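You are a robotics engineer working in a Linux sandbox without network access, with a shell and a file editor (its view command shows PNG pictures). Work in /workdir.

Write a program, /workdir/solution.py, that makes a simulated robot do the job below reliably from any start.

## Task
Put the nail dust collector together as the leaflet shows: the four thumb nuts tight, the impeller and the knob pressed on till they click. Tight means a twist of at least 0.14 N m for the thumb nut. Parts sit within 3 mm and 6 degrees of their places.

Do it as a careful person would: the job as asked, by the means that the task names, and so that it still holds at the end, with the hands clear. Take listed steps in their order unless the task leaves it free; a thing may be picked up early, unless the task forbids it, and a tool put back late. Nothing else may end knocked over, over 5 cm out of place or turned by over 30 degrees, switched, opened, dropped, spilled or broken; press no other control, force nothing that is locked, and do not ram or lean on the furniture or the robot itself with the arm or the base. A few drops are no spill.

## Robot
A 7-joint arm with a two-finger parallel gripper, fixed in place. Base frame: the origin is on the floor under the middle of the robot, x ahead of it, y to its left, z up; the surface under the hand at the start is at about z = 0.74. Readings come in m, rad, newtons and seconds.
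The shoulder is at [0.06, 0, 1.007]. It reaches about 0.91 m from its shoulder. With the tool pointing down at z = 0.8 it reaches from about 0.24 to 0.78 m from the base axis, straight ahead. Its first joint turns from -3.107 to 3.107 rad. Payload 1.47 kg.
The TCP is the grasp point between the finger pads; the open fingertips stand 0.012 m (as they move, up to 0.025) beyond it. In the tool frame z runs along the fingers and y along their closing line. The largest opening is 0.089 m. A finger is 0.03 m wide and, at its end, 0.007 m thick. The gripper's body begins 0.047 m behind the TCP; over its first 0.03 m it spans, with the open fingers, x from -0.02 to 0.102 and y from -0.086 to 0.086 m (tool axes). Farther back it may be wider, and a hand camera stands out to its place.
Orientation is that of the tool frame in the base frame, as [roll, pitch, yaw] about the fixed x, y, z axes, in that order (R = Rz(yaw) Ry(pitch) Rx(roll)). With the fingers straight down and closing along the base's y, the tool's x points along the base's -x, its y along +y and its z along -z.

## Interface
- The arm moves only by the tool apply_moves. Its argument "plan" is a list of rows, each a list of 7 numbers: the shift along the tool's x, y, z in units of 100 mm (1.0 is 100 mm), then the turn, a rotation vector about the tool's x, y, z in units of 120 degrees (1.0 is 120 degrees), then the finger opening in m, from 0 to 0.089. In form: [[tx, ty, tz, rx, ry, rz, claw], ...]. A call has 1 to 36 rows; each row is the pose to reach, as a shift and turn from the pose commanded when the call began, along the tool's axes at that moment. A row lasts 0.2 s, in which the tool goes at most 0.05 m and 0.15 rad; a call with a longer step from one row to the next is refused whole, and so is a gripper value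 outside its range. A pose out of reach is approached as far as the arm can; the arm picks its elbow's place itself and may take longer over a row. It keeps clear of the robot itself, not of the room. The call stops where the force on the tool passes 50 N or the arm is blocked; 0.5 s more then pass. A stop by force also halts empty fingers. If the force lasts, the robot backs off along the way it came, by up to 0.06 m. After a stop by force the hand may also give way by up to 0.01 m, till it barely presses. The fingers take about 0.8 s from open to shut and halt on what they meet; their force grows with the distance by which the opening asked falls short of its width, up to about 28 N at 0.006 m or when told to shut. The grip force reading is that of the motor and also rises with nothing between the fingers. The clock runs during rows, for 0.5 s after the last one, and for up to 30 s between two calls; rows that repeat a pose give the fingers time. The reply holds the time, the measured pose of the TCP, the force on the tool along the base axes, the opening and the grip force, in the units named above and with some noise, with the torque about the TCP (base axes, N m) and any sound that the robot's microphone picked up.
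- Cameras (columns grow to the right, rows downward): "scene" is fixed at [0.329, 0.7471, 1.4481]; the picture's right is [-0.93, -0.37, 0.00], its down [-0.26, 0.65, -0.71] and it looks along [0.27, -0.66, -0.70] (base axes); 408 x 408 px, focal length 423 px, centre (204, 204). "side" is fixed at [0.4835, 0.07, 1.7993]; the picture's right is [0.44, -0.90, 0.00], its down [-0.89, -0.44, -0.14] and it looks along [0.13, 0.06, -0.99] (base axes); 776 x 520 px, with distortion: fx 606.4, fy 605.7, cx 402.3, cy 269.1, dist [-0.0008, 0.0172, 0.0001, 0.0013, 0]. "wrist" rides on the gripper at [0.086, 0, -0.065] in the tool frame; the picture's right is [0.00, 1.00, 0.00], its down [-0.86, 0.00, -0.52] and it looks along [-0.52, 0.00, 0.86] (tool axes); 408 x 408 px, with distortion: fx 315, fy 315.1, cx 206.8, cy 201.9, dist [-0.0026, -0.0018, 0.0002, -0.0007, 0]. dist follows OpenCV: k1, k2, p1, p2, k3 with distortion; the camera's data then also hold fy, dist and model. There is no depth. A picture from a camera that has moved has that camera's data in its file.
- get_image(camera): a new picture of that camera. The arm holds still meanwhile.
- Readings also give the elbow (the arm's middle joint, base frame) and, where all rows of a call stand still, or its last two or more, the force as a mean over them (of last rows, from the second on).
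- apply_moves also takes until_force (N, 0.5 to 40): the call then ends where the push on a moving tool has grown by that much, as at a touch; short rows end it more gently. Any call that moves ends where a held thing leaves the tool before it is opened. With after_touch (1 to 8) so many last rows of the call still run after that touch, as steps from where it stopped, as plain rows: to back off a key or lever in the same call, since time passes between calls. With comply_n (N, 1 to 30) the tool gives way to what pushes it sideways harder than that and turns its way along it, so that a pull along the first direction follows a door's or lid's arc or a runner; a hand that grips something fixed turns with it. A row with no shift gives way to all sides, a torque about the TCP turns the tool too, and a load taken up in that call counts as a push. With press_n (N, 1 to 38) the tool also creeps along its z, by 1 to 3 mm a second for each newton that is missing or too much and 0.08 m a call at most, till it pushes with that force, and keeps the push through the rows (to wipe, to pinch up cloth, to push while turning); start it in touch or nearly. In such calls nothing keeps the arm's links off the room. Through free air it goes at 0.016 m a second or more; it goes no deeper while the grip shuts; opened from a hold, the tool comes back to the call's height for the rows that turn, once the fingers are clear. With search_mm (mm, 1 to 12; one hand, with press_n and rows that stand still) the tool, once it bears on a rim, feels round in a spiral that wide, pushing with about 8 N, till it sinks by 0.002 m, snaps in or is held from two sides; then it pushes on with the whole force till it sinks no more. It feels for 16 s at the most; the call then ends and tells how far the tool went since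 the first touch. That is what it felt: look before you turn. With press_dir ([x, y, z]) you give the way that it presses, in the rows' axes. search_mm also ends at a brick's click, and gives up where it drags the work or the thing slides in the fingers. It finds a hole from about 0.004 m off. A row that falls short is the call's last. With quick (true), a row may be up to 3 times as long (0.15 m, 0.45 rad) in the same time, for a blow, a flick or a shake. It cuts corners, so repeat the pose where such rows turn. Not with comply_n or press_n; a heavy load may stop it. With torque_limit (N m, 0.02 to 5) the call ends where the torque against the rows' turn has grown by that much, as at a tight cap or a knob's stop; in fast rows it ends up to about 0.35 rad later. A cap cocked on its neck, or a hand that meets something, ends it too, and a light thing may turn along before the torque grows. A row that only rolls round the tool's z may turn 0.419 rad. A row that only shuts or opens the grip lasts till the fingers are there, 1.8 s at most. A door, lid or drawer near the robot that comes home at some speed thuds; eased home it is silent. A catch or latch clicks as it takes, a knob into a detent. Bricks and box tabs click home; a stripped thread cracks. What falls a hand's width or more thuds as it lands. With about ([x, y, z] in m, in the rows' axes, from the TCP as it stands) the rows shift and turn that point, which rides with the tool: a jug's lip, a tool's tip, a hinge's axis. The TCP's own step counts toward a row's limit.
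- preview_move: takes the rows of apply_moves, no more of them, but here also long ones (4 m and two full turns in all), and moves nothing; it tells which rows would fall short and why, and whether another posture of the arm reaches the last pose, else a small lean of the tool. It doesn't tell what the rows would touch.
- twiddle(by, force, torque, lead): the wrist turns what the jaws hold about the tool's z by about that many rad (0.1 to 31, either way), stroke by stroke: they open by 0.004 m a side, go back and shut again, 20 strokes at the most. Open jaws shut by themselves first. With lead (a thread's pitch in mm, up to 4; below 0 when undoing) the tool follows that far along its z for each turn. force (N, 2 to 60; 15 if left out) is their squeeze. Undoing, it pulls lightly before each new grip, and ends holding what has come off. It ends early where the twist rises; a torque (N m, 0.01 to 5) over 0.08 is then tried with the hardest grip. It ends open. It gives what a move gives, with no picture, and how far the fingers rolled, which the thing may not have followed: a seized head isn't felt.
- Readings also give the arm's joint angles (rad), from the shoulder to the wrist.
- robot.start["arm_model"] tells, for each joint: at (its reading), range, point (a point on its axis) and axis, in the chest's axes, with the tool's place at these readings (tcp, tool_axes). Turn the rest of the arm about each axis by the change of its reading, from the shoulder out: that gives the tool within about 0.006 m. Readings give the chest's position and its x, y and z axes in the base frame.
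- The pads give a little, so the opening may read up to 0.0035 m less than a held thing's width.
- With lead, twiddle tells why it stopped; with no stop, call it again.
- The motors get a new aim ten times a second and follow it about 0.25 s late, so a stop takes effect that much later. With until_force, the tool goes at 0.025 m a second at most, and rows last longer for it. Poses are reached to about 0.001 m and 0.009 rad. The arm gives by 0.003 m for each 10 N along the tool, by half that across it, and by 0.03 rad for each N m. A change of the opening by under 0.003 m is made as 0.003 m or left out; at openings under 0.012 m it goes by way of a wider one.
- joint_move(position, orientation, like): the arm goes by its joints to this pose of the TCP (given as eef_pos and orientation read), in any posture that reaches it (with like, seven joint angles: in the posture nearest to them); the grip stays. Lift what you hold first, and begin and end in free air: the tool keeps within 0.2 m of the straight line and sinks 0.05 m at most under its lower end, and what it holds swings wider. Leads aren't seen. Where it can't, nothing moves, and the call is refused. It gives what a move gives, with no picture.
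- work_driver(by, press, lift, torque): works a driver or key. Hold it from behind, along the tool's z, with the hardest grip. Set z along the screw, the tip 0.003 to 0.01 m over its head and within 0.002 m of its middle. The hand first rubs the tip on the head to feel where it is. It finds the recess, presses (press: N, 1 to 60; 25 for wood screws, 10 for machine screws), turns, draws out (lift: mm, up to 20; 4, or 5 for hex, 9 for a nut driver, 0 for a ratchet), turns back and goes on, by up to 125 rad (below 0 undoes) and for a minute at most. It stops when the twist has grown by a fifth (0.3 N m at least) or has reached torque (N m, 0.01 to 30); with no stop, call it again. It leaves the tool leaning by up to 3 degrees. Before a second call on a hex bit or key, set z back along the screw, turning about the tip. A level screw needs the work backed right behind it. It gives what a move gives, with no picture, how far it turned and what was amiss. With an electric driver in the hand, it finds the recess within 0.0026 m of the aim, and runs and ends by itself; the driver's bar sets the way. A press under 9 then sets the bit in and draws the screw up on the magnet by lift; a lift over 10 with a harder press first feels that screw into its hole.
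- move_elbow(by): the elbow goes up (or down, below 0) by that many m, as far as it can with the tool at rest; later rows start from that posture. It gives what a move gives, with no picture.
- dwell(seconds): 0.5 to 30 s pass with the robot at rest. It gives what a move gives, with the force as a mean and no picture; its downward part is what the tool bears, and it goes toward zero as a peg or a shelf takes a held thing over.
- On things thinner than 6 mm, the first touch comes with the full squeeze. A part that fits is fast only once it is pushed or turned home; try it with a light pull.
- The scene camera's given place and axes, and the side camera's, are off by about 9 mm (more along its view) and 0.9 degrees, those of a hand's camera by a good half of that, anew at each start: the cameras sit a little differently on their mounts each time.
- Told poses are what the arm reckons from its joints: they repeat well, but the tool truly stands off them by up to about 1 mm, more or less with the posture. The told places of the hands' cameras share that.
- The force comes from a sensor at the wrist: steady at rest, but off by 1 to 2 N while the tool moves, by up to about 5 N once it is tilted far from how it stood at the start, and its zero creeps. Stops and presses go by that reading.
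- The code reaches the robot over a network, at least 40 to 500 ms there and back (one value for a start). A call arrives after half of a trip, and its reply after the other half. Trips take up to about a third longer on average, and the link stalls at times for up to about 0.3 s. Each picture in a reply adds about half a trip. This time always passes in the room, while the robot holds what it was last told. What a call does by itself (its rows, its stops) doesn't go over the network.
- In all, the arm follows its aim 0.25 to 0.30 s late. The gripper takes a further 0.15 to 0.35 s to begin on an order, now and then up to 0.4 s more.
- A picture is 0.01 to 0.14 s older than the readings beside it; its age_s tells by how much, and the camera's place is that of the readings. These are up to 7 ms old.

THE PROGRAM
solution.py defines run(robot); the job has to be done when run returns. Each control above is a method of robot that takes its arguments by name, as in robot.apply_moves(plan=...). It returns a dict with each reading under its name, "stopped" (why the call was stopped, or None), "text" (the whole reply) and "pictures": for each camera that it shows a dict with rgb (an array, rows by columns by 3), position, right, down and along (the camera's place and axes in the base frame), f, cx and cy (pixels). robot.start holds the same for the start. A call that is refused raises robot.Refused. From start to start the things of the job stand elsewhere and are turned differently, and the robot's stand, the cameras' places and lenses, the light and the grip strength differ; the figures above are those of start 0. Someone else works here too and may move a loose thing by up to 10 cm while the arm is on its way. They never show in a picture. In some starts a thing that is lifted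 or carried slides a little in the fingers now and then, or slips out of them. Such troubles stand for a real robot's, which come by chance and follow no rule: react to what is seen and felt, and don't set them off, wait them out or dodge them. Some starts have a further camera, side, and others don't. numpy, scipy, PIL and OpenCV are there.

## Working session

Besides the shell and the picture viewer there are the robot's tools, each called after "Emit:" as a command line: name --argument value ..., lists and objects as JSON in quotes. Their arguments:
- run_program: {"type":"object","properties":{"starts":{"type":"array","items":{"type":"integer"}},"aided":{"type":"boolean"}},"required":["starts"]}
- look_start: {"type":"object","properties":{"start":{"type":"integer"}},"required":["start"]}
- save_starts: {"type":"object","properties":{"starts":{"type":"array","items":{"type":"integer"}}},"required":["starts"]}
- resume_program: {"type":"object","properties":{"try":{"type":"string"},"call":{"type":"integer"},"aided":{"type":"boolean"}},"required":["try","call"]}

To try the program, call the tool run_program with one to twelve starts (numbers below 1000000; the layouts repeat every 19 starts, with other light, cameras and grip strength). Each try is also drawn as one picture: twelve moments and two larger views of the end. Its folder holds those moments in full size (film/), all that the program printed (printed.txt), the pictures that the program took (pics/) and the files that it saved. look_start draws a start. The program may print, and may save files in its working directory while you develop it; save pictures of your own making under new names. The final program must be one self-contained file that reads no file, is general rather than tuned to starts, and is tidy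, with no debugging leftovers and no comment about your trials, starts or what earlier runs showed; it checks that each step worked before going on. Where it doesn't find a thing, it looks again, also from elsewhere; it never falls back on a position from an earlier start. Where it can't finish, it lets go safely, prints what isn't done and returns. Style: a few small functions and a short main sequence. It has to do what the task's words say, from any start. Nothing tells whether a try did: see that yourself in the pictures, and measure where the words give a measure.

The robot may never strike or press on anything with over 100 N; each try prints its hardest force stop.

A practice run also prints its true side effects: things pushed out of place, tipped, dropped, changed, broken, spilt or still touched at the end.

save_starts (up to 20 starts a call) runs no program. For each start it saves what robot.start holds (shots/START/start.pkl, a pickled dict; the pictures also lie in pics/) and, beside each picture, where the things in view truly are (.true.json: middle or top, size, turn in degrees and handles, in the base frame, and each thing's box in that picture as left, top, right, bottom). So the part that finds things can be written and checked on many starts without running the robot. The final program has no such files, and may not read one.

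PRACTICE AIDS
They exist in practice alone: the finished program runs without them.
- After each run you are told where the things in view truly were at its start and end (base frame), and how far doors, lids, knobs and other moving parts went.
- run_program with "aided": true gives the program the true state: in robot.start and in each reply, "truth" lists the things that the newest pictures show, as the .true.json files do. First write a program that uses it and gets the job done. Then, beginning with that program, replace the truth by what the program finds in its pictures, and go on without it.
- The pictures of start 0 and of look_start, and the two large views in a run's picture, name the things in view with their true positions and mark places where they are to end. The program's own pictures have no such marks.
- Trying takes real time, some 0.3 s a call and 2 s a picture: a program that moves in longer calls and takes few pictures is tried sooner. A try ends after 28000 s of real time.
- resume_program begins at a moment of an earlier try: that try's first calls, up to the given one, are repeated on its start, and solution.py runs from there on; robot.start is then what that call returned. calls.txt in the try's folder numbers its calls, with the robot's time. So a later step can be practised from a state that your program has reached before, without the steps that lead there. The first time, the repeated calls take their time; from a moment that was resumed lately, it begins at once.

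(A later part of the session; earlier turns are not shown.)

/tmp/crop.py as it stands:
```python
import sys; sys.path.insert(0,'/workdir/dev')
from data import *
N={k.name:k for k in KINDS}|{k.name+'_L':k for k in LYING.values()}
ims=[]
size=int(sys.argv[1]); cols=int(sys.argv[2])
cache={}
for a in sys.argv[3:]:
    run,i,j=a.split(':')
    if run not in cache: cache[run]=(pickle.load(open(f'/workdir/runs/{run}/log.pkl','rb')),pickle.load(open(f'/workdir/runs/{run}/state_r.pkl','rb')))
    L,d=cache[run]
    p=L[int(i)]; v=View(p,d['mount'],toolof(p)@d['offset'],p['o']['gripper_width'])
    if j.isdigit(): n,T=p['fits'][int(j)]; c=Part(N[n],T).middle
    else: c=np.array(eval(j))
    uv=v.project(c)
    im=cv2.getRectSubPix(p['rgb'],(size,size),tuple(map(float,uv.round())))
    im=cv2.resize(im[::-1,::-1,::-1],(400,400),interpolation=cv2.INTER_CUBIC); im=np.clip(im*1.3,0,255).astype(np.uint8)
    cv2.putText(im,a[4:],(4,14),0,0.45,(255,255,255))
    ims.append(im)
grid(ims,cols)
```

```bash
cd /workdir && cat src/e_arm.py src/f_plan.py src/g_job.py
```

```text
# ---------------------------------------------------------------- moving

def line(start, end, stride, turn=0.09):
    """Evenly spaced poses on the straight way."""
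    step = gap(start, end)
    count = int(max(norm(step[:3]) / stride, norm(step[3:]) / turn)) + 1
    return [start @ nudge(step * share) for share in np.arange(1, count + 1) / count]


def route(start, *legs):
    """Poses along straight legs, each given by its end and its stride."""
    poses = [start]
    for end, stride in legs:
        poses += line(poses[-1], end, stride)
    return poses[1:]


def slant(tool):
    """What is left of a tool pose without its place and heading."""
    return inverse(pose(tool[:3, 3], heading(tool))) @ tool


def arc(start, end):
    """Poses on a way round the shoulder that starts and ends gently and keeps the camera off the robot's side."""
    def polar(tool):
        swing = azimuth(tool[:3, 3])
        return np.array([swing, norm((tool[:3, 3] - SHOULDER)[:2]), tool[2, 3], wrap(heading(tool) - swing)])

    first, change, turn = polar(start), polar(end) - polar(start), gap(slant(start), slant(end))
    count = int(max(norm(change[:3]) / 0.028, (abs(change[0] + change[3]) + norm(turn)) / 0.09)) + 2
    poses = []
    for share in (1 - np.cos(np.linspace(0, np.pi, count + 1)[1:])) / 2:
        swing, radius, height, yaw = first + share * change
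        place = [SHOULDER[0] + radius * np.cos(swing), SHOULDER[1] + radius * np.sin(swing), height]
        poses.append(pose(place, swing + yaw) @ slant(start) @ nudge(turn * share))
    return poses


def passage(start, end):
    """An arc with the tool's slant changed on the way, first or last, whichever suits the arm best."""
    stops = [here @ inverse(slant(here)) @ slant(there) for here, there in ((start, end), (end, start))]
    ways = [arc(start, end)] + [arc(start, stop) + arc(stop, end) for stop in stops]
    return min(ways, key=lambda way: sum(not reachable(tool, 0) for tool in way))


class Arm:
    """The robot's controls in terms of tool poses, and its latest readings."""

    def __init__(self, robot):
        self.robot, self.opening, self.sounds, self.snags = robot, WIDE_OPEN, "", []
        self.mount, self.offset = np.eye(4), np.eye(4)
        self.note(robot.start)

    def note(self, reply):
        told = nudge(np.r_[reply["eef_pos"], Rotation.from_euler("xyz", reply["orientation"]).as_rotvec()])
        self.tool = self.aim = told @ self.offset
        self.joints, self.width, self.stopped = reply["joint angles"], reply["gripper_width"], reply["stopped"]
        self.listen(reply)

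    def listen(self, reply):
        self.sounds += str(reply.get("heard") or "")

    def follow(self, poses, **options):
        """Runs through the poses; False if that was stopped on the way.

        Rows count from the pose last commanded, which is reckoned along and drawn towards the measured one."""
        back = inverse(self.offset)
        while poses:
            turns = np.cumsum([norm(gap(*pair)[3:]) for pair in zip([self.aim] + poses, poses[:36])])
            start, batch, poses = self.aim, poses[:sum(turns < 3.1)], poses[sum(turns < 3.1):]
            steps = [gap(start @ back, goal @ back) / np.repeat([0.1, 120 * DEG], 3) for goal in batch]
            self.note(self.robot.apply_moves(plan=[[*map(float, step), self.opening] for step in steps], **options))
            if self.stopped:
                return False
            if "torque_limit" in options:
                self.aim = batch[-1]
            elif "press_n" not in options:
                trust = min(0.3 + norm(gap(start, batch[-1])[:3]) / 0.15, 1.0)
                self.aim = batch[-1] @ nudge(gap(batch[-1], self.tool) * np.repeat([trust, 0.3], 3))
        return True

    def glide(self, poses):
        """Runs through poses in free air."""
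        if not self.follow(poses):
            raise Trouble(f"the arm was stopped: {self.stopped}")
        if norm(gap(self.tool, poses[-1])[:3]) > 6 * MM:
            raise Trouble("a place was out of reach")

    def rise(self, height):
        if not self.follow(line(self.aim, raised(self.aim, height), 5 * MM)):
            raise Trouble(f"the arm was stopped: {self.stopped}")

    def feel(self, force, *legs):
        """Moves along straight legs and tells whether something was touched."""
        return not self.follow(route(self.aim, *legs), until_force=force)

    def approach(self, *legs, slack=1.5 * MM):
        """Moves along straight legs on which nothing should be in the way."""
        if self.feel(5, *legs) and norm(gap(self.tool, legs[-1][0])[:3]) > slack:
            self.balk("something is in the hand's way")

    def balk(self, reason):
        """Gives up at this pose and remembers it, so that another is tried next."""
        self.snags.append(self.tool)
        raise Trouble(reason)

    def grip(self, opening):
        self.opening = float(np.clip(opening, 0, WIDE_OPEN))
        if not self.follow([self.aim]):
            self.follow([self.aim])

    def bear_down(self, force, rows=10):
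        """Pushes straight down and gives way sideways."""
        self.follow([self.aim] * rows, press_n=force, press_dir=(-UP @ self.aim[:3, :3]).tolist(), comply_n=2)

    @property
    def contorted(self):
        return abs(self.joints[2]) > 1.0 or abs(self.joints[4]) > 2.3 or self.joints[5] < 0

    def unfold(self):
        """Goes by the joints to the home pose, with the elbow up and the camera away from the robot."""
        angles = Rotation.from_matrix(HOME[:3, :3]).as_euler("xyz")
        self.note(self.robot.joint_move(position=HOME[:3, 3].tolist(), orientation=angles.tolist(),
                                        like=posture(HOME)[0].tolist()))

    def look(self):
        reply = self.robot.get_image(camera="wrist")
        self.listen(reply)
        return View(reply["pictures"]["wrist"], self.mount, self.tool, self.width)


# ---------------------------------------------------------------- planning

LEANS = np.array([0, 10, 18, 25, 32, 39, 46, 53]) * DEG


def alike(kind, where):
    """All poses in which a part stands just as it does in the given one."""
    return [where @ pose(yaw=yaw) for yaw in np.arange(0, 2 * np.pi - 0.01, kind.period or 15 * DEG)]


def overhead(tool, ceiling, below=0.0):
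    """The tool raised so far that the fingers, and what hangs below the TCP, pass over the ceiling."""
    return raised(tool, max(0.0, ceiling + max(below, 0.03) - tool[2, 3]))


def rate(bench, tool, opening, part=None, below=0.0):
    """How good a tool pose is for gripping or letting go of the part; -inf if it is out of reach or too tight."""
    if not (reachable(tool) and reachable(overhead(tool, bench.ceiling(), below), 4 * MM)):
        return -np.inf
    obstacles, room = bench.others(part) + [bench.slab], []
    for height in (0.8, 5, 25):
        body = Part(hand(opening), raised(tool, height * MM))
        room.append(min(body.clearance(obstacles), body.hull[:, 2].min() - bench.centre[2] + BOARD_THICKNESS))
        if room[-1] < MM:
            return -np.inf
    joints, left = posture(tool)
    snags = sum(norm((snag - tool)[:2, 3]) < 6 * MM and norm(gap(snag, tool)[3:]) < 20 * DEG for snag in bench.arm.snags)
    return (min(*room[1:], 6 * MM) / MM + min(left, 30 * MM) / (8 * MM) + 3 * min(joints[5], 0.7)
            - 0.4 * abs(joints[6]) - 8 * snags)


def plan_grip(bench, part, seats, cost=lambda where: 0.0):
    """The best way to take a part and to put it on one of the seats: (grip, hold, its pose now, its pose then).

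    With no seats it is only to be dragged."""
    best, best_score = None, -np.inf
    for hold, lean in product(part.kind.holds if seats else part.kind.handles, np.r_[LEANS, -LEANS[1:3]]):
        bonus = -hold.cost - max(lean, -3 * lean) / (5 * DEG)
        if bonus + 24 < best_score:
            continue
        grip = grip_pose(hold, lean)

        def merit(where):
            return rate(bench, where @ grip, hold.opening, part, grip[2, 3] if seats else 0.0)

        now = max(alike(part.kind, part.pose), key=merit)
        if bonus + merit(now) + 12 > best_score:
            then = max([where for seat in seats for where in alike(part.kind, seat)] or [now],
                       key=lambda where: merit(where) - cost(where))
            if (score := merit(now) + merit(then) - cost(then) + bonus) > best_score:
                best, best_score = (grip, hold, now, then), score
    return best


def plan_strokes(seat, others):
    """A grip on a nut and the longest falling row of headings through which the hand can turn it."""
    hold, plans = NUT.holds[0], []
    yaws = azimuth(seat[:3, 3]) + np.arange(150, -151, -5) * DEG
    for lean in LEANS:
        grip, run = grip_pose(hold, lean), []
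        for yaw in yaws:
            tool = pose(seat[:3, 3], yaw) @ grip
            free = reachable(tool) and Part(hand(hold.opening), tool).clearance(others) > MM
            run = (run + [yaw])[-31:] if free else []
            plans.append((len(run) - lean / (4 * DEG) - 0.1 * abs(yaw - yaws[45]), grip, run))
    _, grip, run = max(plans, key=lambda plan: plan[0] if len(plan[2]) > 6 else -np.inf)
    if len(run) <= 6:
        raise Trouble("there is no room to turn the thumb nut")
    return grip, run[0], run[-1]


def free_spots(kind, board, others, count):
    """Poses on the board with room round them, near the robot and facing it as well as can be."""
    low, high = board
    spots = [pose(place, yaw) for place in table_map((low + high) / 2, (high - low)[:2] / 2, 25 * MM).reshape(-1, 3)
             for yaw in np.arange(0, kind.period or 0.01, 30 * DEG) - np.pi / 2]
    spots.sort(key=lambda spot: abs(norm((spot[:3, 3] - SHOULDER)[:2]) - 0.55))
    found = []
    for spot in spots:
        part = Part(kind, spot)
        inside = all(part.hull.min(axis=0)[:2] > low[:2]) and all(part.hull.max(axis=0)[:2] < high[:2])
        if inside and sum(abs(wrap(heading(other) - heading(spot))) < 0.01 for other in found) < count:
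            if part.clearance(others) > 18 * MM:
                found.append(spot)
    return found


def viewpoints(target, distance, ceiling, yaws=(0, 30, -30, 60, -60), leans=(25, 12, 0, 35, 45)):
    """Tool poses from which the hand camera looks at the target."""
    for lean, yaw in product(leans, yaws):
        tool = pose(target, azimuth(target) + yaw * DEG, lean * DEG) @ FINGERS_DOWN @ pose(-LENS - SIGHT * distance)
        tool = overhead(tool, ceiling)
        if reachable(tool):
            yield tool


# ---------------------------------------------------------------- the workplace

TABLE, TABLE_HALF = np.array([0.65, 0.15, 0.745]), (0.45, 0.75)
OUTLOOKS = (((0, 30, -30), 0.0), ((50, 30, 0), -0.13), ((-50, -30, 0), 0.1))


class Bench:
    """The arm, and what is known of the board and the parts on it."""

    def __init__(self, robot):
        self.arm = Arm(robot)
        self.loose, self.built = [], []
        self.held = self.grip = self.board = self.slab = self.tones = None

    @property
    def centre(self):
        return self.board.mean(axis=0)

    def others(self, part=None):
        return [other for other in self.built + self.loose if other is not part]

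    def member(self, kind):
        return next((part for part in self.built if part.kind is kind), None)

    def missing(self, kind):
        return kind.count - sum(part.kind.upright is kind for part in self.others() + [self.held] if part)

    def ceiling(self):
        """The height above which the way is free, even if the cover has not been found."""
        top = max([self.centre[2] + 10 * MM] + [other.hull[:, 2].max() for other in self.others()])
        return top + self.missing(COVER) * COVER.height + 12 * MM

    def above(self, tool):
        foot = apply(tool @ inverse(self.grip), self.held.kind.hull)[:, 2].min() if self.held else tool[2, 3]
        return overhead(tool, self.ceiling(), tool[2, 3] - foot)

    def go_home(self):
        start = self.above(self.arm.aim)
        self.arm.follow(line(self.arm.aim, start, 6 * MM) + passage(start, HOME))
        if self.arm.contorted:
            self.arm.unfold()

    def travel(self, goal):
        """Goes up, over everything and carefully down to the goal."""
        if self.arm.contorted and not self.held:
            self.go_home()
        start, end = self.above(self.arm.aim), self.above(goal)
        self.arm.glide(line(self.arm.aim, start, 15 * MM) + passage(start, end))
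        if end[2, 3] > goal[2, 3] + MM:
            self.arm.approach((goal, 5 * MM))

    def view_from(self, tool):
        self.arm.opening = WIDE_OPEN
        self.travel(tool)
        return self.arm.look()

    def view_of(self, target, distance, **choices):
        """A picture of the target, as a list that is empty where the arm can't look at it."""
        def hidden(tool):
            ray = np.linspace(target + 10 * MM * UP, apply(tool, LENS), 40)[3:]
            return any(other.kind is COVER and other.distance(ray).min() < 10 * MM for other in self.others())

        tools = sorted(viewpoints(target, distance, self.ceiling(), **choices), key=hidden)
        return [self.view_from(tool) for tool in tools[:1]]

    def overview(self, yaws, shift):
        return [view for side in (-0.26, 0.0, 0.28)
                for view in self.view_of(self.centre + (shift, side, 0), 0.44, yaws=yaws)]


def get_ready(bench):
    """Finds the board, measures how the hand camera sits and finds the parts."""
    arm, bench.loose, bench.built = bench.arm, [], []
    arm.mount = arm.offset = np.eye(4)
    bench.board, _ = find_board([View(picture) for name, picture in arm.robot.start["pictures"].items()
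                                 if name != "wrist"], TABLE, TABLE_HALF)
    arm.unfold()
    views = bench.overview(*OUTLOOKS[0])
    bench.board, bench.tones = find_board(views, bench.centre, BOARD_HALF)
    middle = np.r_[np.median(sight_marks(views, bench.tones, bench.centre, BOARD_HALF)[0], axis=0), bench.centre[2]]
    for yaw in (130, 60, -60, -130):
        views += bench.view_of(middle, 0.29, yaws=[yaw, 0.8 * yaw], leans=(10, 0, 20, 30))
    marks, sightings = sight_marks(views, bench.tones, bench.centre, BOARD_HALF)
    arm.mount, arm.offset, level = calibrate(views, marks, sightings, bench.centre[2])
    arm.tool = arm.aim = arm.tool @ arm.offset
    bench.board, _ = find_board(views, np.r_[bench.centre[:2], level], BOARD_HALF)
    outline = Prism(tuple(np.ptp(bench.board, axis=0)[:2] / (2 * MM) + 4), -BOARD_THICKNESS / MM, 0)
    bench.slab = Part(Shape([outline]), pose(bench.centre))
    if not find_assembly(bench, views):
        take_stock(bench)
    for kind in KINDS[1:]:
        bench.loose += recognise(kind, views, bench.others(), bench.tones, bench.centre, BOARD_HALF)[:kind.count]


def take_stock(bench):
    """Checks where the assembly is, and forgets the loose parts that are no longer where they were."""
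    for outlook in OUTLOOKS:
        views = bench.overview(*outlook)
        if find_assembly(bench, views):
            bench.loose = [part for part in bench.loose if fit(part, views, bench.built, (1, 1, 0.3, 0, 0, 0.5)) > 0.65]
            return
    raise Trouble("the base was not found")


def search(bench, kind):
    """Looks from more and more sides for missing parts, going to each patch of their colour that is not accounted for."""
    for outlook in OUTLOOKS:
        views = unexplained(kind, bench.overview(*outlook), bench.others()) if bench.missing(kind) else []
        patches = [patch for view in views for patch in
                   likely_poses(kind, [view], bench.tones, bench.centre + (0.04, 0, 0), (0.25, 0.62), kind.count + 1)]
        for _, where in distinct(kind, patches, bench.missing(kind) + 2):
            inspect(bench, kind, where)


def inspect(bench, kind, guess):
    """Looks for a missing part near a guessed pose, from two sides."""
    views, across = [], pose(yaw=azimuth(guess[:3, 3]))[:3, 1]
    for side in (-1, 1) if bench.missing(kind) else ():
        views += bench.view_of(guess[:3, 3] + 0.04 * side * across, 0.2 + kind.radius,
                               yaws=np.multiply((50, 25, 0, 80, 110), side), leans=(12, 25, 0, 35, 45))
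    if len(views) == 2 and (part := recognise_fallen(kind, views, bench.others(), bench.board, bench.tones, guess)):
        settle(part, views, bench.others() + [bench.slab], bench.board)
        bench.loose.append(part)


def find_assembly(bench, views):
    """Finds the base, or the cover once that is on it."""
    anchor = bench.member(COVER) or bench.member(BASE)
    if anchor and track(bench, anchor, views, (2, 6, 15)) > 0.6:
        return True
    kind, level = (anchor.kind, anchor.pose[2, 3]) if anchor else (BASE, bench.centre[2])
    for part in recognise(kind, views, [], bench.tones, np.r_[bench.centre[:2], level], BOARD_HALF)[:1]:
        if anchor:
            shift_assembly(bench, anchor, part.pose)
        else:
            bench.built = [Part(BASE, levelled(part.pose, level))]
        return True
    return False


def shift_assembly(bench, member, where):
    """Moves the assembly over the board so that one of its parts is at the given pose."""
    motion = levelled(where, member.pose[2, 3]) @ inverse(member.pose)
    for part in bench.built:
        part.pose = motion @ part.pose


def track(bench, member, views, doubts=(1, 5)):
    """Measures a part of the assembly and moves the rest along with it; tells how well it was seen."""
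    hiding, best, where = bench.others(member) + ([bench.held] if bench.held else []), 0.0, member.pose
    for doubt in doubts:
        seen = Part(member.kind, member.pose)
        if (share := fit(seen, views, hiding, (doubt, doubt, 0.4, 0, 0, 0.4 * doubt))) > best + 0.2:
            best, where = share, seen.pose
    if best > 0.4:
        shift_assembly(bench, member, where)
    return best
```

```bash
cd /workdir && cat src/h_handle.py src/i_steps.py
```

```text
# ---------------------------------------------------------------- handling a part

FINGER_ROOM = 9 * MM


def take_hold(bench, part, grip, hold):
    """Looks at the part from above, grips it and checks that it is between the fingers."""
    arm, turns = bench.arm, 1 if part.kind.period else 0
    view = bench.view_from(bench.above(part.pose @ grip))
    bench.loose.remove(part)
    if fit(part, [view], bench.others(), (2, 2, 0.3, 0.5 * turns, 0.5 * turns, turns)) < 0.5:
        raise Trouble(f"the {part.kind.name} is not where it was")
    goal, depth = part.pose @ grip, part.kind.height - hold.place[2] * MM
    arm.grip(hold.opening)
    arm.approach((part.pose @ raised(grip, depth + 8 * MM), 5 * MM), (goal, 3 * MM), slack=0.35 * depth)
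    placed = grip @ nudge(gap(goal, arm.tool) * (1, 0, 1, 0, 1, 0))
    arm.grip(0)
    if not (12 if part.kind in LYING else hold.width) - 3.5 < arm.width / MM < hold.width + 3.5:
        arm.balk(f"the {part.kind.name} was not gripped")
    bench.held, bench.grip = part, placed


def pick_up(bench, part, grip, hold):
    take_hold(bench, part, grip, hold)
    if bench.arm.feel(7, (raised(bench.arm.aim, 12 * MM), 4 * MM)):
        let_go(bench)
        raise Trouble(f"the {part.kind.name} does not come up")


def check_grip(bench, view):
    """Measures how the held part sits in the fingers; a slide is believed only if the picture clearly shows it."""
    arm, kind = bench.arm, bench.held.kind
    turns, found, best = 1 if kind.period else 0, None, 0.5
    for slide, play in ((0.4, 0.4), (5, 0.4 + turns), (5, 0.4 + 4 * turns)):
        part = Part(kind, arm.tool @ inverse(bench.grip))
        spread = (play, 0.8 + turns * play / 4, slide, *np.multiply((0.8, 1.6, 1.6), turns * play))
        if (share := fit(part, [view], bench.others(), spread, pose(yaw=heading(arm.tool)))) > best:
            found, best = part, share + 0.15 - 0.08 * turns
    if not found:
        raise Trouble(f"the {kind.name} has shifted in the fingers")
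    bench.held.pose, bench.grip = found.pose, inverse(found.pose) @ arm.tool


def let_go(bench):
    """Opens the fingers a little, draws them off upwards and returns the part."""
    arm, part = bench.arm, bench.held
    part.pose, bench.held = arm.tool @ inverse(bench.grip), None
    arm.grip(arm.width + FINGER_ROOM)
    arm.rise(35 * MM)
    return part


def set_down(bench, spot):
    """Puts the held part on the board, and looks how a round one has settled."""
    goal = spot @ bench.grip
    bench.travel(raised(goal, 25 * MM))
    bench.arm.feel(4, (raised(goal, -12 * MM), 1.5 * MM))
    kind = let_go(bench).kind
    if kind.upright.period or (kind is UPTURNED_NUT and tilt(spot) < DEG):
        bench.loose.append(Part(kind, spot))
    else:
        inspect(bench, kind.upright, spot)


def best_spot(bench, kind, grip, opening):
    """The free spot on the board at which the hand can best let go of a part."""
    spots = [where for spot in free_spots(kind, bench.board, bench.others(), 12) for where in alike(kind, spot)]
    if not spots:
        raise Trouble(f"there is no room to put the {kind.name} down")
    return max(spots, key=lambda spot: rate(bench, spot @ grip, opening, below=grip[2, 3]))


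def empty_hand(bench):
    """Puts a held part on a free spot, and takes the hand up and away from whatever it is at."""
    arm, part = bench.arm, bench.held
    arm.follow([arm.aim] * 3)
    if part and arm.width > 2 * MM:
        set_down(bench, best_spot(bench, part.kind, bench.grip, arm.width + FINGER_ROOM))
    bench.held = None
    if arm.opening == 0 and arm.width > 2 * MM:
        arm.grip(arm.width + FINGER_ROOM)
    bench.go_home()


def fetch(bench, kind, seat):
    """Takes a part so that it can go on its seat, by way of a free spot if need be; returns its pose there."""
    for _ in range(7):
        candidates = sorted((part for part in bench.loose if part.kind.upright is kind),
                            key=lambda part: (part.kind is kind, norm(part.middle - seat[:3, 3])))
        if not candidates:
            raise Trouble(f"no {kind.name} was found")
        if candidates[0].kind is not kind:
            tip_back(bench, candidates[0])
            continue
        for part in candidates:
            if tilt(part.pose) < 4 * DEG and (plan := plan_grip(bench, part, [seat])):
                grip, hold, part.pose, goal = plan
                pick_up(bench, part, grip, hold)
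                return goal
        rearrange(bench, part, heading(seat))
    raise Trouble(f"the {kind.name} could not be taken in a fitting grip")


def tip_back(bench, part):
    """Takes a toppled part and leans it back at a free spot, so far that it settles a quarter turn nearer upright."""
    first, last, inset = (0, 55, 0.4) if part.kind in LYING else (-15, 63, 1.0)
    hold = Hold((0, 0, 1.5), 0, part.kind.holds[0].width, inset=inset)
    grip, opening = grip_pose(hold, first * DEG), hold.opening
    part.pose = max(alike(part.kind, part.pose), key=lambda where: rate(bench, where @ grip, opening, part))
    if rate(bench, part.pose @ grip, opening, part) < 0:
        return rearrange(bench, part, 0.0)
    pick_up(bench, part, grip, hold)
    tipped = pose(UP * 8 * MM, lean=(last - first - 90) * DEG) @ inverse(part.kind.roll)
    set_down(bench, best_spot(bench, part.kind.before, tipped @ grip, opening) @ tipped)


def rearrange(bench, part, yaw):
    """Moves a part to a free spot nearer the robot, turned as far as may be to the given heading."""
    def cost(where):
        return 12 * abs(wrap(heading(where) - yaw, part.kind.period or 0.01))

    spots = free_spots(part.kind, bench.board, bench.others(part), 3)
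    plan = plan_grip(bench, part, spots, cost) if spots else None
    if part.kind is COVER and (not plan or tilt(plan[0]) > 42 * DEG):
        return drag(bench, part)
    if not plan:
        raise Trouble(f"the {part.kind.name} is out of reach")
    grip, hold, part.pose, spot = plan
    pick_up(bench, part, grip, hold)
    set_down(bench, spot)


def drag(bench, part):
    """Slides a part that is too far off to be lifted some way towards the robot."""
    others, plan = bench.others(part), plan_grip(bench, part, [])
    if not plan:
        raise Trouble(f"the {part.kind.name} is out of reach")
    grip, hold, part.pose, _ = plan
    shifts = [pose(-length * pose(yaw=azimuth(part.middle) + turn * DEG)[:3, 0])
              for length in (0.09, 0.05) for turn in (0, -20, 20, -40, 40)]
    shift = max(shifts, key=lambda shift: min(Part(part.kind, shift @ part.pose).clearance(others), 8 * MM))
    take_hold(bench, part, grip, hold)
    bench.arm.feel(8, (shift @ bench.arm.aim, 5 * MM))
    bench.loose.append(let_go(bench))


# ---------------------------------------------------------------- the steps of the leaflet

THREAD = 6
TWIST = 0.2
PROBES = [(0, 0, 0)] + [(ring * 0.8 * MM * np.cos(angle), ring * 0.8 * MM * np.sin(angle), 0) for ring in (1, 2, 3)
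                        for angle in np.linspace(0, 2 * np.pi, 6 * ring, endpoint=False)]


def insert(bench, step, goal):
    """Brings the held part down on its seat, feeling for the way in."""
    arm, carrier, entry = bench.arm, bench.member(step.carrier), step.entry * MM
    goal = inverse(carrier.pose) @ goal

    def seated():
        return carrier.pose @ goal @ bench.grip

    def take_aim(need=0.0):
        view = arm.look()
        check_grip(bench, view)
        if track(bench, carrier, [view]) < need:
            raise Trouble(f"the {carrier.kind.name} is not where it was")
        return arm.tool[2, 3] - seated()[2, 3]

    bench.travel(bench.above(seated()))
    height = take_aim()
    for count in (1, 7, 19, 37):
        arm.approach((raised(seated(), max(height, entry + 10 * MM)), 3 * MM), (raised(seated(), entry + 10 * MM), 5 * MM))
        take_aim(0.3)
        if any(lower(bench, pose(offset) @ seated(), entry) for offset in PROBES[:count]):
            return
        if (height := take_aim()) < 2.5 * MM:
            return
        arm.rise(10 * MM + max(entry - height, 0))
    raise Trouble(f"the {step.kind.name} does not go on")


def lower(bench, seated, entry):
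    """Lowers the held part, slowly where it may be caught; tells whether it came to rest on its seat.

    A part that is met too early hangs lower in the fingers than was thought."""
    arm = bench.arm

    def height():
        return arm.tool[2, 3] - seated[2, 3]

    arm.feel(3, (raised(arm.aim, max(entry + 1.5 * MM - height(), 0)), 2 * MM), (raised(seated, entry + 1.5 * MM), 3 * MM),
             (raised(seated, entry - 4.5 * MM), 0.75 * MM), (raised(seated, min(2 * MM, entry - 4.5 * MM)), 3 * MM),
             (raised(seated, -4 * MM), 0.75 * MM))
    if bench.held.kind is NUT and not arm.stopped:
        bench.held.kind = UPTURNED_NUT
        raise Trouble("the thumb nut slides over the thread, so it is upside down")
    for force in (5, 8):
        if 1.5 * MM < height() < entry - 2.5 * MM:
            arm.feel(force, (raised(seated, -4 * MM), 1.5 * MM))
    if arm.width < 2 * MM:
        raise Trouble(f"the {bench.held.kind.name} has slipped out")
    if height() > entry + MM:
        bench.grip = raised(bench.grip, height() - entry)
    return height() < 2.5 * MM


def check_seat(bench, step, part, sunk=0):
    """Makes sure by a picture that the part sits where it belongs."""
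    turns, view = 1 if part.kind.period else 0, bench.arm.look()
    seated = inverse(step.place(bench)) @ part.pose
    track(bench, bench.member(step.carrier), [view])
    place, part.pose = raised(step.place(bench), -sunk * MM), step.place(bench) @ seated
    share = fit(part, [view], bench.others(), (0.7, 0.7, 1.5, turns, turns, turns))
    off = gap(place, part.pose)
    if share < 0.5 or max(norm(off[:2]), abs(off[2])) > 2.5 * MM or tilt(part.pose) > 2 * DEG:
        raise Trouble(f"the {part.kind.name} does not sit right")
    part.pose = levelled(part.pose @ pose(UP * part.kind.face), place[2, 3])


def already_on(bench, step):
    """The step's part if it has got on to its seat in an earlier attempt, else None."""
    for part in bench.loose:
        off = gap(step.place(bench), part.pose)
        if part.kind is step.kind and norm(off[:2]) < 3 * MM and -(THREAD + 3) * MM < off[2] < 2.5 * MM:
            if tilt(part.pose) < 2 * DEG and abs(wrap(off[5], part.kind.period or 0.01)) < 3 * DEG:
                bench.loose.remove(part)
                return Part(part.kind, levelled(part.pose, step.place(bench)[2, 3]))
    return None


def carry_out(bench, step):
    """Fetches the step's part, puts it on its seat and fastens it."""
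    inspect(bench, step.kind, step.place(bench))
    for kind in KINDS[1:]:
        search(bench, kind)
    if not (part := already_on(bench, step)):
        goal = fetch(bench, step.kind, step.place(bench))
        bench.arm.sounds = ""
        insert(bench, step, goal)
        part = let_go(bench)
        check_seat(bench, step, part)
    if step.fasten:
        step.fasten(bench, step, part)
    bench.built.append(part)


def tighten(bench, step, nut):
    """Screws the nut down, stroke by stroke, till it has twice stood a firm twist."""
    arm, seat = bench.arm, raised(step.place(bench), -THREAD * MM)
    grip, first, last = plan_strokes(seat, bench.others())
    room = NUT.holds[0].opening

    def at(yaw):
        return pose(seat[:3, 3] + UP * (yaw - last) * 0.2 * MM, yaw) @ grip

    def sweep(start, end):
        return [at(yaw) for yaw in np.linspace(start, end, int(abs(end - start) / 0.135) + 2)[1:]]

    arm.opening = room
    bench.travel(at(first))
    firm = 0
    for _ in range(int(60 / (first - last)) + 3):
        arm.opening = 0.0
        firm = 0 if arm.follow([arm.aim] + sweep(first, last), torque_limit=TWIST) else firm + 1
        if firm == 2 or arm.width < 18 * MM:
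            break
        arm.opening = room
        arm.glide([arm.aim] + sweep(first - abs(wrap(heading(arm.aim) - first)), first))
    arm.grip(room)
    arm.rise(35 * MM)
    if firm < 2:
        raise Trouble("the thumb nut does not get tight")
    nut.pose = seat
    check_seat(bench, step, nut, THREAD)


def press_home(bench, step, part):
    """Pushes on the part's top with shut fingers, harder and harder till it clicks."""
    arm, top = bench.arm, apply(step.place(bench), UP * part.kind.height)
    tools = [pose(top, azimuth(top) + yaw * DEG, lean) @ FINGERS_DOWN @ pose((PAD * (lean > 0), 0, -fingertip(0)))
             for lean in LEANS for yaw in (0, 30, -30)]
    tool = max(tools, key=lambda tool: rate(bench, tool, 0) - tilt(tool) / (5 * DEG))
    if "snap" not in arm.sounds:
        arm.grip(0)
        bench.travel(raised(tool, 8 * MM))
        if not arm.feel(3, (raised(tool, -4 * MM), MM)):
            raise Trouble(f"the {part.kind.name} was not met")
        for force in (12, 25, 38):
            if "snap" not in arm.sounds:
                arm.bear_down(force)
        for _ in range(10):
            if "snap" in arm.sounds or not arm.follow([raised(arm.aim, -0.7 * MM)]):
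                break
        arm.rise(60 * MM)
        arm.aim = arm.tool
    if "snap" not in arm.sounds:
        raise Trouble(f"the {part.kind.name} does not click")


@dataclass
class Step:
    """A part, the part that carries it, its seat on that and how far above it the two first meet (mm)."""
    kind: Kind
    carrier: Kind
    seat: tuple
    entry: float
    fasten: object = None

    def place(self, bench):
        return bench.member(self.carrier).pose @ pose(np.multiply(self.seat, MM))


STEPS = [*(Step(SLEEVE, BASE, (*at, 20), 48) for at in STUDS),
         Step(FRAME, BASE, (*FAN, 32), 36),
         *(Step(NUT, BASE, (*at, 57 + THREAD), 5, tighten) for at in STUDS),
         Step(IMPELLER, FRAME, (0, 0, 9.5), 9.5, press_home),
         Step(COVER, BASE, (0, 0, 12), 8),
         Step(FILTER, COVER, (*FAN, 64), 28),
         Step(GRILLE, COVER, (*FAN, 84), 8),
         Step(KNOB, COVER, (*SPINDLE, 94), 9, press_home)]


# ---------------------------------------------------------------- the job

ATTEMPTS = 12


def persist(bench, action, *details):
    """Does something, and again from a fresh look at the board as long as it goes wrong; tells whether it worked."""
    for attempt in range(ATTEMPTS):
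        try:
            if attempt and bench.built:
                empty_hand(bench)
                take_stock(bench)
            action(bench, *details)
            return True
        except (Trouble, bench.arm.robot.Refused) as trouble:
            print(f"Setback: {trouble}.")
    return False


def run(robot):
    bench, left = Bench(robot), list(STEPS)
    if persist(bench, get_ready):
        while left and persist(bench, carry_out, left[0]):
            left.pop(0)
    if bench.built:
        persist(bench, empty_hand)
    print("Not done: " + ", ".join(step.kind.name for step in left) if left else "The dust collector is put together.")
```

```bash
cd /workdir && cat dev/hooks.py dev/m11.py dev/m10.py dev/t_insp.py dev/lg.sh dev/crop.py; ls runs | tail -30
```

```text
# ================================================================ DEV HOOKS
import pickle, time, traceback, os
_print = print
def print(*a, **k):
    _print(*a, **k)
    if 'file' not in k and 'end' not in k: _print('>>', *a, file=SPY.f)
class Spy:
    def __init__(s, r): s.r = r; s.start = r.start; s.Refused = r.Refused; s.n = 0; s.log = []; s.last = r.start; s.truth = None; s.verbose = False; s.drop = None; s.f = open('calls.log', 'w')
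    def __getattr__(s, name):
        def call(**kw):
            if time.time() - T0 > CAP[0]: raise RuntimeError('time cap')
            if name == 'apply_moves' and s.drop is not None and len(kw['plan']) > 8 and kw['plan'][0][6] == 0 and 'until_force' not in kw:
                rows = [list(r) for r in kw['plan']]; k = max(3, int(len(rows) * s.drop)); s.drop = None
                rows = (rows + [rows[-1]] * 4)[:k + 4]; rows = [r[:6] + [0.0 if i < k - 1 else min(.089, s.last['gripper_width'] + .02)] for i, r in enumerate(rows)]
                s.r.apply_moves(plan=rows); o = dict(s.r.apply_moves(plan=[[0] * 7])); o['stopped'] = 'DEV DROP'; s.n += 2
            else: o = getattr(s.r, name)(**kw); s.n += 1
            if name == 'get_image':
                p = dict(o['pictures'][kw['camera']]); p['p'] = np.array(s.last['eef_pos']); p['R'] = Rotation.from_euler('xyz', s.last['orientation']).as_matrix()
                p['o'] = {'gripper_width': s.last['gripper_width']}; p['truth'] = s.truth = o.get('truth'); p['name'] = f"c{s.n}"; s.log.append(p)
                print(s.n, 'PIC', len(s.log) - 1, file=s.f)
            elif name != 'preview_move':
                s.last = o
                extra = [l[:150] for l in o['text'].split('\n') if l.split(':')[0] not in ('t','eef_pos','orientation','wrist_force','torque','gripper_width','grip_force','joint angles','elbow','chest position','chest axes',"joints allow a turn about the tool's z of",'truth')]
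                k = {a: (np.round(b, 3).tolist() if a != 'plan' else len(b)) for a, b in kw.items()}
                extra = [e for e in extra if not e.startswith('stops so far')]
                line = f"{s.n} {name[:5]} {k} t={o['t']} p={o['eef_pos']} o={o['orientation']} F={o['wrist_force']} T={o['torque']} w={o['gripper_width']} q={o['joint angles']} " + ' / '.join(extra)
                print(line, file=s.f); s.f.flush()
                if s.verbose: print(line)
            return o
        return call
KD = dict(base=BASE,sleeve=SLEEVE,frame=FRAME,nut=NUT,impeller=IMPELLER,cover=COVER,filter=FILTER,grille=GRILLE,knob=KNOB)
def kname(k): return k.name + ('_L' if k in LYING else '_I' if k in TOPPLED else '')
def err(spy, part):
    T = [t for t in spy.truth or [] if any(n in t['name'] and k.name == part.kind.name for n, k in KD.items())]
    if not T: return ''
    t = min(T, key=lambda t: norm(t['centre'] - part.middle))
    return f"truth{t['centre']} y{t['yaw']} t{t['tilt']}"
_fit = fit
TRACE = [False]; CAP = [1e9]
def fit(part, views, others, spread, axes=np.eye(4)):
    p0 = part.pose; m0 = part.middle; s = _fit(part, views, others, spread, axes)
    if TRACE[0] and len(views) == 1:
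        d = Rotation.from_matrix(part.pose[:3, :3] @ p0[:3, :3].T).as_rotvec() @ axes[:3, :3]
        print(f"   fit#{len(SPY.log)-1} {part.kind.name[:5]} {s:.2f} d={np.round((part.middle - m0) @ axes[:3,:3] * 1000, 1).tolist()} r={np.round(d / DEG, 1).tolist()} at={np.round(part.middle, 4).tolist()}", err(SPY, part), file=SPY.f)
        SPY.log[-1].setdefault('fits', []).append((kname(part.kind), part.pose))
    return s
def dump(bench, tag):
    pk = lambda L: [(kname(p.kind), p.pose) for p in L]
    pickle.dump(dict(loose=pk(bench.loose), built=pk(bench.built), board=bench.board, tones=bench.tones, mount=bench.arm.mount, offset=bench.arm.offset, opening=bench.arm.opening,
                     held=pk([bench.held]) if bench.held else None, grip=bench.grip), open(f'state_{tag}.pkl', 'wb'))
    print(f'== {tag} call {SPY.n} t={SPY.last["t"]} real={time.time() - T0:.0f}', file=SPY.f); print(f'{tag}@{SPY.n}', end=' ')
def restore(bench, d):
    N = {kname(k): k for k in KINDS + TOPPLED}; up = lambda L: [Part(N[n], np.array(T)) for n, T in L]
    bench.loose, bench.built, bench.board, bench.tones, bench.arm.mount, bench.arm.opening = up(d['loose']), up(d['built']), d['board'], d['tones'], d['mount'], d['opening']
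    bench.slab = Part(Shape([Prism(tuple(np.ptp(bench.board, axis=0)[:2] / (2 * MM) + 4), -BOARD_THICKNESS / MM, 0)]), pose(bench.centre))
    a = bench.arm; a.offset = d.get('offset', np.eye(4)); a.tool = a.aim = a.tool @ a.offset
    bench.held = None if d['held'] is None else up(d['held'])[0]; bench.grip = d['grip']
def begin(robot):
    global SPY, T0
    T0 = time.time(); SPY = Spy(robot)
    if 'eef_pos' not in robot.start: SPY.start = SPY.last = robot.dwell(seconds=.5)
    return Bench(SPY)
def run(robot):
    bench = begin(robot)
    try: dev_main(bench)
    except Exception: print(traceback.format_exc(limit=-2))
    finally: pickle.dump(SPY.log, open('log.pkl', 'wb')); print('end call', SPY.n, 'real', round(time.time() - T0)); SPY.f.flush()
_rf = recognise_fallen
def recognise_fallen(kind, views, others, board, tones, guess):
    t = time.time(); part = _rf(kind, views, others, board, tones, guess); place = guess[:3, 3]
    SPY.log[-1]['inspect'] = dict(kind=kind.name, others=[(kname(p.kind), p.pose) for p in others], place=place, guess=guess)
    print(f"   inspect#{len(SPY.log)-1} {kind.name} at {np.round(place, 3).tolist()} ->", part and f"{kname(part.kind)} {np.round(part.middle, 4).tolist()} y{heading(part.pose)/DEG:.0f} t{tilt(part.pose)/DEG:.0f} {err(SPY, part)}", f"{time.time()-t:.0f}s", file=SPY.f)
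    return part
def start_number(robot_start):
    x = robot_start['pictures']['scene']['position']
    return min(CAMS, key=lambda k: norm(np.subtract(CAMS[k], x)))
def job(bench, indices, drops={}, fasten=True):
    TRACE[0] = True
    for i in indices:
        step = STEPS[i]; SPY.drop = drops.get(i)
        if not fasten and step.kind is NUT: step = Step(NUT, BASE, step.seat, 5)
        if not persist(bench, carry_out, step): print('FAILED', i); break
        dump(bench, i)
    persist(bench, empty_hand)
CAMS = {0: [0.329, 0.7471, 1.4481], 1: [0.2181, 0.9525, 1.5139], 2: [0.1914, 1.0943, 1.7837], 3: [0.4076, 0.8862, 1.5431], 4: [-0.0121, 1.0458, 1.6195], 5: [0.3657, 0.8901, 1.5228], 6: [0.2043, -0.2298, 1.6051], 7: [0.0253, 1.0095, 1.537], 8: [0.1985, -0.2571, 1.61], 9: [0.1983, 0.8672, 1.4169], 10: [0.2258, -0.2643, 1.6253], 11: [0.0432, 0.7953, 1.5334], 12: [0.2521, 0.5616, 1.6273], 13: [0.3698, 0.8471, 1.3403], 14: [0.0473, 1.1346, 1.6129], 15: [0.2097, 0.6755, 1.5146], 16: [0.2399, 0.9246, 1.7764], 17: [0.384, 0.2319, 1.7834], 18: [0.0529, 0.9498, 1.3986]}
DROPS = {}; RNG = [None]
_insert = insert
def insert(bench, step, goal):
    if DROPS.get(step.kind, 0) > 0:
        DROPS[step.kind] -= 1; SPY.drop = RNG[0].uniform(.62, .9); print('drop', step.kind.name, round(SPY.drop, 2), file=SPY.f)
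    _insert(bench, step, goal)
_fetch = fetch; LOST = [0]
def fetch(bench, kind, seat):
    if not any(p.kind.upright is kind for p in bench.loose):
        LOST[0] += 1
        if LOST[0] > 1: raise RuntimeError('lost')
    return _fetch(bench, kind, seat)
def dev_main(bench):
    global ATTEMPTS
    n = start_number(SPY.start); ATTEMPTS = 9; CAP[0] = 3300; RNG[0] = np.random.default_rng(n + SEED)
    order = [FRAME, IMPELLER, COVER, FILTER, GRILLE]
    for kind in order[FIRST[n]:]: DROPS[kind] = 3
    persist(bench, get_ready); dump(bench, 'r')
    job(bench, [0, 1, 2, 3, 4, 9, 10, 11, 12])
SEED = 0
FIRST = {1: 0, 4: 0, 6: 0, 7: 1, 8: 1, 11: 2, 12: 2, 13: 2, 15: 3, 16: 3, 17: 4, 18: 4}
def dev_main(bench):
    global ATTEMPTS
    ATTEMPTS = 6; CAP[0] = 7200
    persist(bench, get_ready); dump(bench, 'r')
    job(bench, range(14))
import sys,time; sys.path.insert(0,'/workdir/dev')
from data import *
import data
N={k.name:k for k in KINDS}|{k.name+'_L':k for k in LYING}|{k.name+'_I':k for k in TOPPLED[3:]}
def nm(k): return k.name+('_L' if k in LYING else '_I' if k in TOPPLED else '')
_fit=data.fit; log=[]
def spy(part,views,others,spread,axes=np.eye(4)):
    s=_fit(part,views,others,spread,axes); log.append((s,nm(part.kind),spread[3],part)); return s
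data.fit=spy
for run in sys.argv[1:]:
    run,*only=run.split(':')
    L=pickle.load(open(f'/workdir/runs/{run}/log.pkl','rb')); d=pickle.load(open(f'/workdir/runs/{run}/state_r.pkl','rb'))
    for i,p in enumerate(L):
        if 'inspect' not in p or only and str(i) not in only: continue
        q=p['inspect']; kind=N[q['kind']]
        if kind in (COVER,FILTER,GRILLE,FRAME) and not only: continue
        vs=[View(x,d['mount'],toolof(x)@d['offset'],x['o']['gripper_width']) for x in L[i-1:i+1]]
        others=[Part(N[n],T) for n,T in q['others']]; log.clear(); t=time.time()
        guess=q['guess'] if 'guess' in q else pose(q['place']); level=d['board'][0,2]
        part=data.recognise_fallen(kind,vs,others,d['board'],d['tones'],guess)
        z0=part and part.middle[2]
        if part: data.settle(part,vs,others+[fakebench([],[],d['board']).slab],d['board']); print(f'dz{(part.middle[2]-z0)*1000:+.1f}',end=' ')
        T=[t for x in L[i-1:i+1] for t in x['truth'] or [] if any(n in t['name'] and k is kind for n,k in KD.items()) and all(norm(o.middle-t['centre'])>.005 for o in others if o.kind.upright is kind)]
        T=min(T,key=lambda t:norm(t['centre'][:2]-guess[:2,3])) if T else None
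        best={}
        for s,n,g,pp in log:
            if rests(pp,others,d['board']): best[n[-2:] if '_' in n else 'U',g]=max(best.get((n[-2:] if '_' in n else 'U',g),0),s)
        ok = (part is None and (T is None or norm(T['centre'][:2]-guess[:2,3])>.07)) or (part and T and norm(part.middle-T['centre'])<.003 and (abs({'_L':90,'_I':180}.get(nm(part.kind)[-2:],0)-T['tilt'])<20 or kind is SLEEVE and T['tilt']==180 and part.kind is SLEEVE))
        print('ok ' if ok else 'BAD',run[4:],i,part and (nm(part.kind),(part.middle*1000).round(1).tolist(),f'y{heading(part.pose)/DEG:.0f} t{tilt(part.pose)/DEG:.0f}'),T and (T['centre'],T['yaw'],T['tilt']),f'{time.time()-t:.0f}s',flush=True)
#!/bin/bash
# lg.sh RUN FROM TO : compact call log
awk -v a=$2 -v b=$3 '/^[0-9]/{n=$1} n>=a && n<=b' runs/$1/calls.log | sed -E "s/ q=\[[^]]*\]//; s/apply \{'plan': /A/; s/, 'until_force': / uf/; s/mean force.*\]//; s/stopped in row/STOP/; s/; the commanded.*//; s/stops so far[^/]*//; s/: the force on the tool changed.*//; s/ T=\[[^]]*\]//; s/, /,/g; s/\}//" | cut -c1-${4:-170}
import sys; sys.path.insert(0,'/workdir/dev')
from data import *
N=NAMES
ims=[]
size=int(sys.argv[1]); cols=int(sys.argv[2])
cache={}
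for a in sys.argv[3:]:
    run,i,j=a.split(':')
    if run not in cache: cache[run]=(pickle.load(open(f'/workdir/runs/{run}/log.pkl','rb')),pickle.load(open(f'/workdir/runs/{run}/state_r.pkl','rb')))
    L,d=cache[run]
    p=L[int(i)]; v=View(p,d['mount'],toolof(p)@d['offset'],p['o']['gripper_width'])
    if j.isdigit(): n,T=p['fits'][int(j)]; c=Part(N[n],T).middle
    else: c=np.array(eval(j))
    uv=v.project(c)
    im=cv2.getRectSubPix(p['rgb'],(size,size),tuple(map(float,uv.round())))
    im=cv2.resize(im[::-1,::-1,::-1],(400,400),interpolation=cv2.INTER_CUBIC); im=np.clip(im*1.3,0,255).astype(np.uint8)
    cv2.putText(im,a[4:],(4,14),0,0.45,(255,255,255))
    ims.append(im)
grid(ims,cols)
021_start1
021_start11
021_start12
021_start15
021_start4
021_start8
023_start120
023_start121
023_start122
023_start123
023_start124
023_start125
023_start126
023_start127
023_start128
023_start129
023_start130
023_start131
024_start1
024_start11
024_start12
024_start13
024_start15
024_start16
024_start17
024_start18
024_start4
024_start6
024_start7
024_start8
```

```bash
cd /workdir && for s in 11 15 16; do echo "=== $s"; grep -E "inspect#|Setback|^drop|^==" runs/024_start$s/calls.log | cut -c1-170 | tail -32; done
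```

```text
=== 11
== r call 15 t=40.2 real=137
== 0 call 31 t=101.5 real=272
== 1 call 45 t=136.9 real=351
== 2 call 59 t=172.9 real=439
== 3 call 73 t=207.3 real=520
== 4 call 88 t=248.1 real=630
== 9 call 110 t=304.1 real=836
drop cover 0.66
>> Setback: the arm was stopped: DEV DROP.
   inspect#36 cover at [0.616, 0.252, 0.759] -> cover [0.6293, 0.3505, 0.8247] y-160 t22 truth[0.631, 0.351, 0.825] y-160.0 t22 22s
drop cover 0.76
>> Setback: the arm was stopped: DEV DROP.
   inspect#46 cover at [0.616, 0.252, 0.759] -> cover [0.6333, 0.2901, 0.8192] y-106 t11 truth[0.635, 0.291, 0.82] y-106.0 t11 13s
drop cover 0.79
>> Setback: the arm was stopped: DEV DROP.
   inspect#56 cover at [0.616, 0.252, 0.759] -> cover [0.6273, 0.2986, 0.8189] y-100 t10 truth[0.629, 0.299, 0.82] y-100.0 t10 27s
== 10 call 231 t=706.0 real=1587
drop filter 0.63
>> Setback: the arm was stopped: DEV DROP.
   inspect#67 filter at [0.615, 0.271, 0.823] -> None 8s
   inspect#72 filter at [0.648, 0.074, 0.747] -> filter [0.649, 0.0712, 0.7571] y148 t0 truth[0.651, 0.072, 0.758] y-32.0 t0 8s
drop filter 0.66
>> Setback: the arm was stopped: DEV DROP.
   inspect#78 filter at [0.615, 0.271, 0.823] -> filter [0.6402, 0.1731, 0.867] y30 t5 truth[0.642, 0.174, 0.868] y30.0 t5 10s
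drop filter 0.88
>> Setback: the arm was stopped: DEV DROP.
   inspect#85 filter at [0.615, 0.271, 0.823] -> filter [0.6166, 0.2524, 0.8623] y87 t0 truth[0.618, 0.253, 0.863] y87.0 t0 7s
== 11 call 327 t=996.5 real=2135
drop grille 0.64
>> Setback: the arm was stopped: DEV DROP.
   inspect#95 grille at [0.616, 0.271, 0.843] -> grille [0.6164, 0.2704, 0.856] y-90 t0 truth[0.541, 0.096, 0.764] y-91.0 t6 10s
== 12 call 347 t=1049.7 real=2243
=== 15
>> Setback: the arm was stopped: DEV DROP.
   inspect#58 filter at [0.716, 0.171, 0.824] -> filter [0.7199, 0.1244, 0.8673] y89 t16 truth[0.721, 0.124, 0.868] y89.0 t16 10s
drop filter 0.72
>> Setback: the arm was stopped: DEV DROP.
   inspect#65 filter at [0.716, 0.171, 0.824] -> filter [0.7267, 0.0797, 0.8682] y91 t6 truth[0.728, 0.08, 0.869] y91.0 t6 12s
== 11 call 252 t=758.8 real=1707
drop grille 0.63
>> Setback: the arm was stopped: DEV DROP.
   inspect#76 grille at [0.717, 0.171, 0.844] -> grille [0.718, 0.1696, 0.859] y-90 t0 truth[0.683, -0.004, 0.758] y90.0 t0 10s
>> Setback: the grille was not gripped.
   inspect#82 grille at [0.717, 0.171, 0.844] -> grille [0.7181, 0.1697, 0.8589] y-90 t0 truth[0.683, -0.004, 0.758] y90.0 t0 11s
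>> Setback: the grille was not gripped.
   inspect#88 grille at [0.717, 0.171, 0.844] -> None 10s
   inspect#93 grille at [0.682, -0.004, 0.748] -> grille [0.6813, -0.0037, 0.757] y90 t0 truth[0.683, -0.004, 0.758] y90.0 t0 7s
drop grille 0.78
>> Setback: the arm was stopped: DEV DROP.
   inspect#99 grille at [0.717, 0.171, 0.844] -> grille [0.7077, 0.0945, 0.8677] y91 t9 truth[0.709, 0.094, 0.868] y91.0 t9 7s
drop grille 0.66
>> Setback: the arm was stopped: DEV DROP.
   inspect#106 grille at [0.717, 0.171, 0.844] -> None 7s
   inspect#111 grille at [0.688, 0.066, 0.748] -> None 6s
   inspect#113 grille at [0.686, 0.064, 0.748] -> None 9s
   inspect#115 grille at [0.868, 0.098, 0.748] -> None 8s
   inspect#120 grille at [0.686, 0.054, 0.748] -> None 7s
   inspect#122 grille at [0.718, 0.042, 0.748] -> None 7s
   inspect#124 grille at [0.718, 0.042, 0.748] -> None 7s
   inspect#129 grille at [0.674, 0.072, 0.748] -> None 9s
   inspect#131 grille at [0.674, 0.072, 0.748] -> None 9s
   inspect#133 grille at [0.88, 0.098, 0.748] -> None 8s
>> Setback: no grille was found.
   inspect#138 grille at [0.717, 0.171, 0.844] -> grille [0.719, 0.1739, 0.8543] y-90 t0 truth[0.679, 0.028, 0.808] y88.0 t66 8s
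== 12 call 433 t=1397.5 real=2822
=== 16
== r call 15 t=39.4 real=103
== 0 call 29 t=89.8 real=204
== 1 call 43 t=123.3 real=284
== 2 call 65 t=172.5 real=410
== 3 call 79 t=205.7 real=485
== 4 call 93 t=242.7 real=606
== 9 call 115 t=294.4 real=787
== 10 call 129 t=324.2 real=864
drop filter 0.78
>> Setback: the arm was stopped: DEV DROP.
   inspect#42 filter at [0.716, 0.12, 0.823] -> filter [0.7336, 0.0424, 0.867] y90 t5 truth[0.735, 0.042, 0.868] y-90.0 t5 14s
drop filter 0.74
>> Setback: the arm was stopped: DEV DROP.
   inspect#49 filter at [0.717, 0.12, 0.823] -> filter [0.6641, 0.1964, 0.8616] y84 t0 truth[0.665, 0.196, 0.863] y-96.0 t0 6s
drop filter 0.65
== 11 call 194 t=502.0 real=1214
drop grille 0.72
>> Setback: the arm was stopped: DEV DROP.
   inspect#59 grille at [0.716, 0.121, 0.843] -> None 18s
   inspect#64 grille at [0.632, -0.08, 0.747] -> grille [0.6321, -0.0761, 0.7669] y86 t10 truth[0.634, -0.076, 0.768] y-94.0 t10 14s
drop grille 0.79
>> Setback: the arm was stopped: DEV DROP.
   inspect#71 grille at [0.716, 0.121, 0.843] -> None 9s
   inspect#76 grille at [0.73, 0.046, 0.747] -> None 13s
   inspect#78 grille at [0.73, 0.046, 0.747] -> grille [0.7037, 0.0444, 0.8676] y91 t9 truth[0.705, 0.044, 0.869] y-89.0 t9 10s
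drop grille 0.63
>> Setback: the arm was stopped: DEV DROP.
   inspect#85 grille at [0.716, 0.121, 0.843] -> grille [0.717, 0.1213, 0.8561] y-90 t0 truth[0.613, -0.165, 0.758] y-90.0 t0 8s
== 12 call 301 t=844.1 real=1831
```

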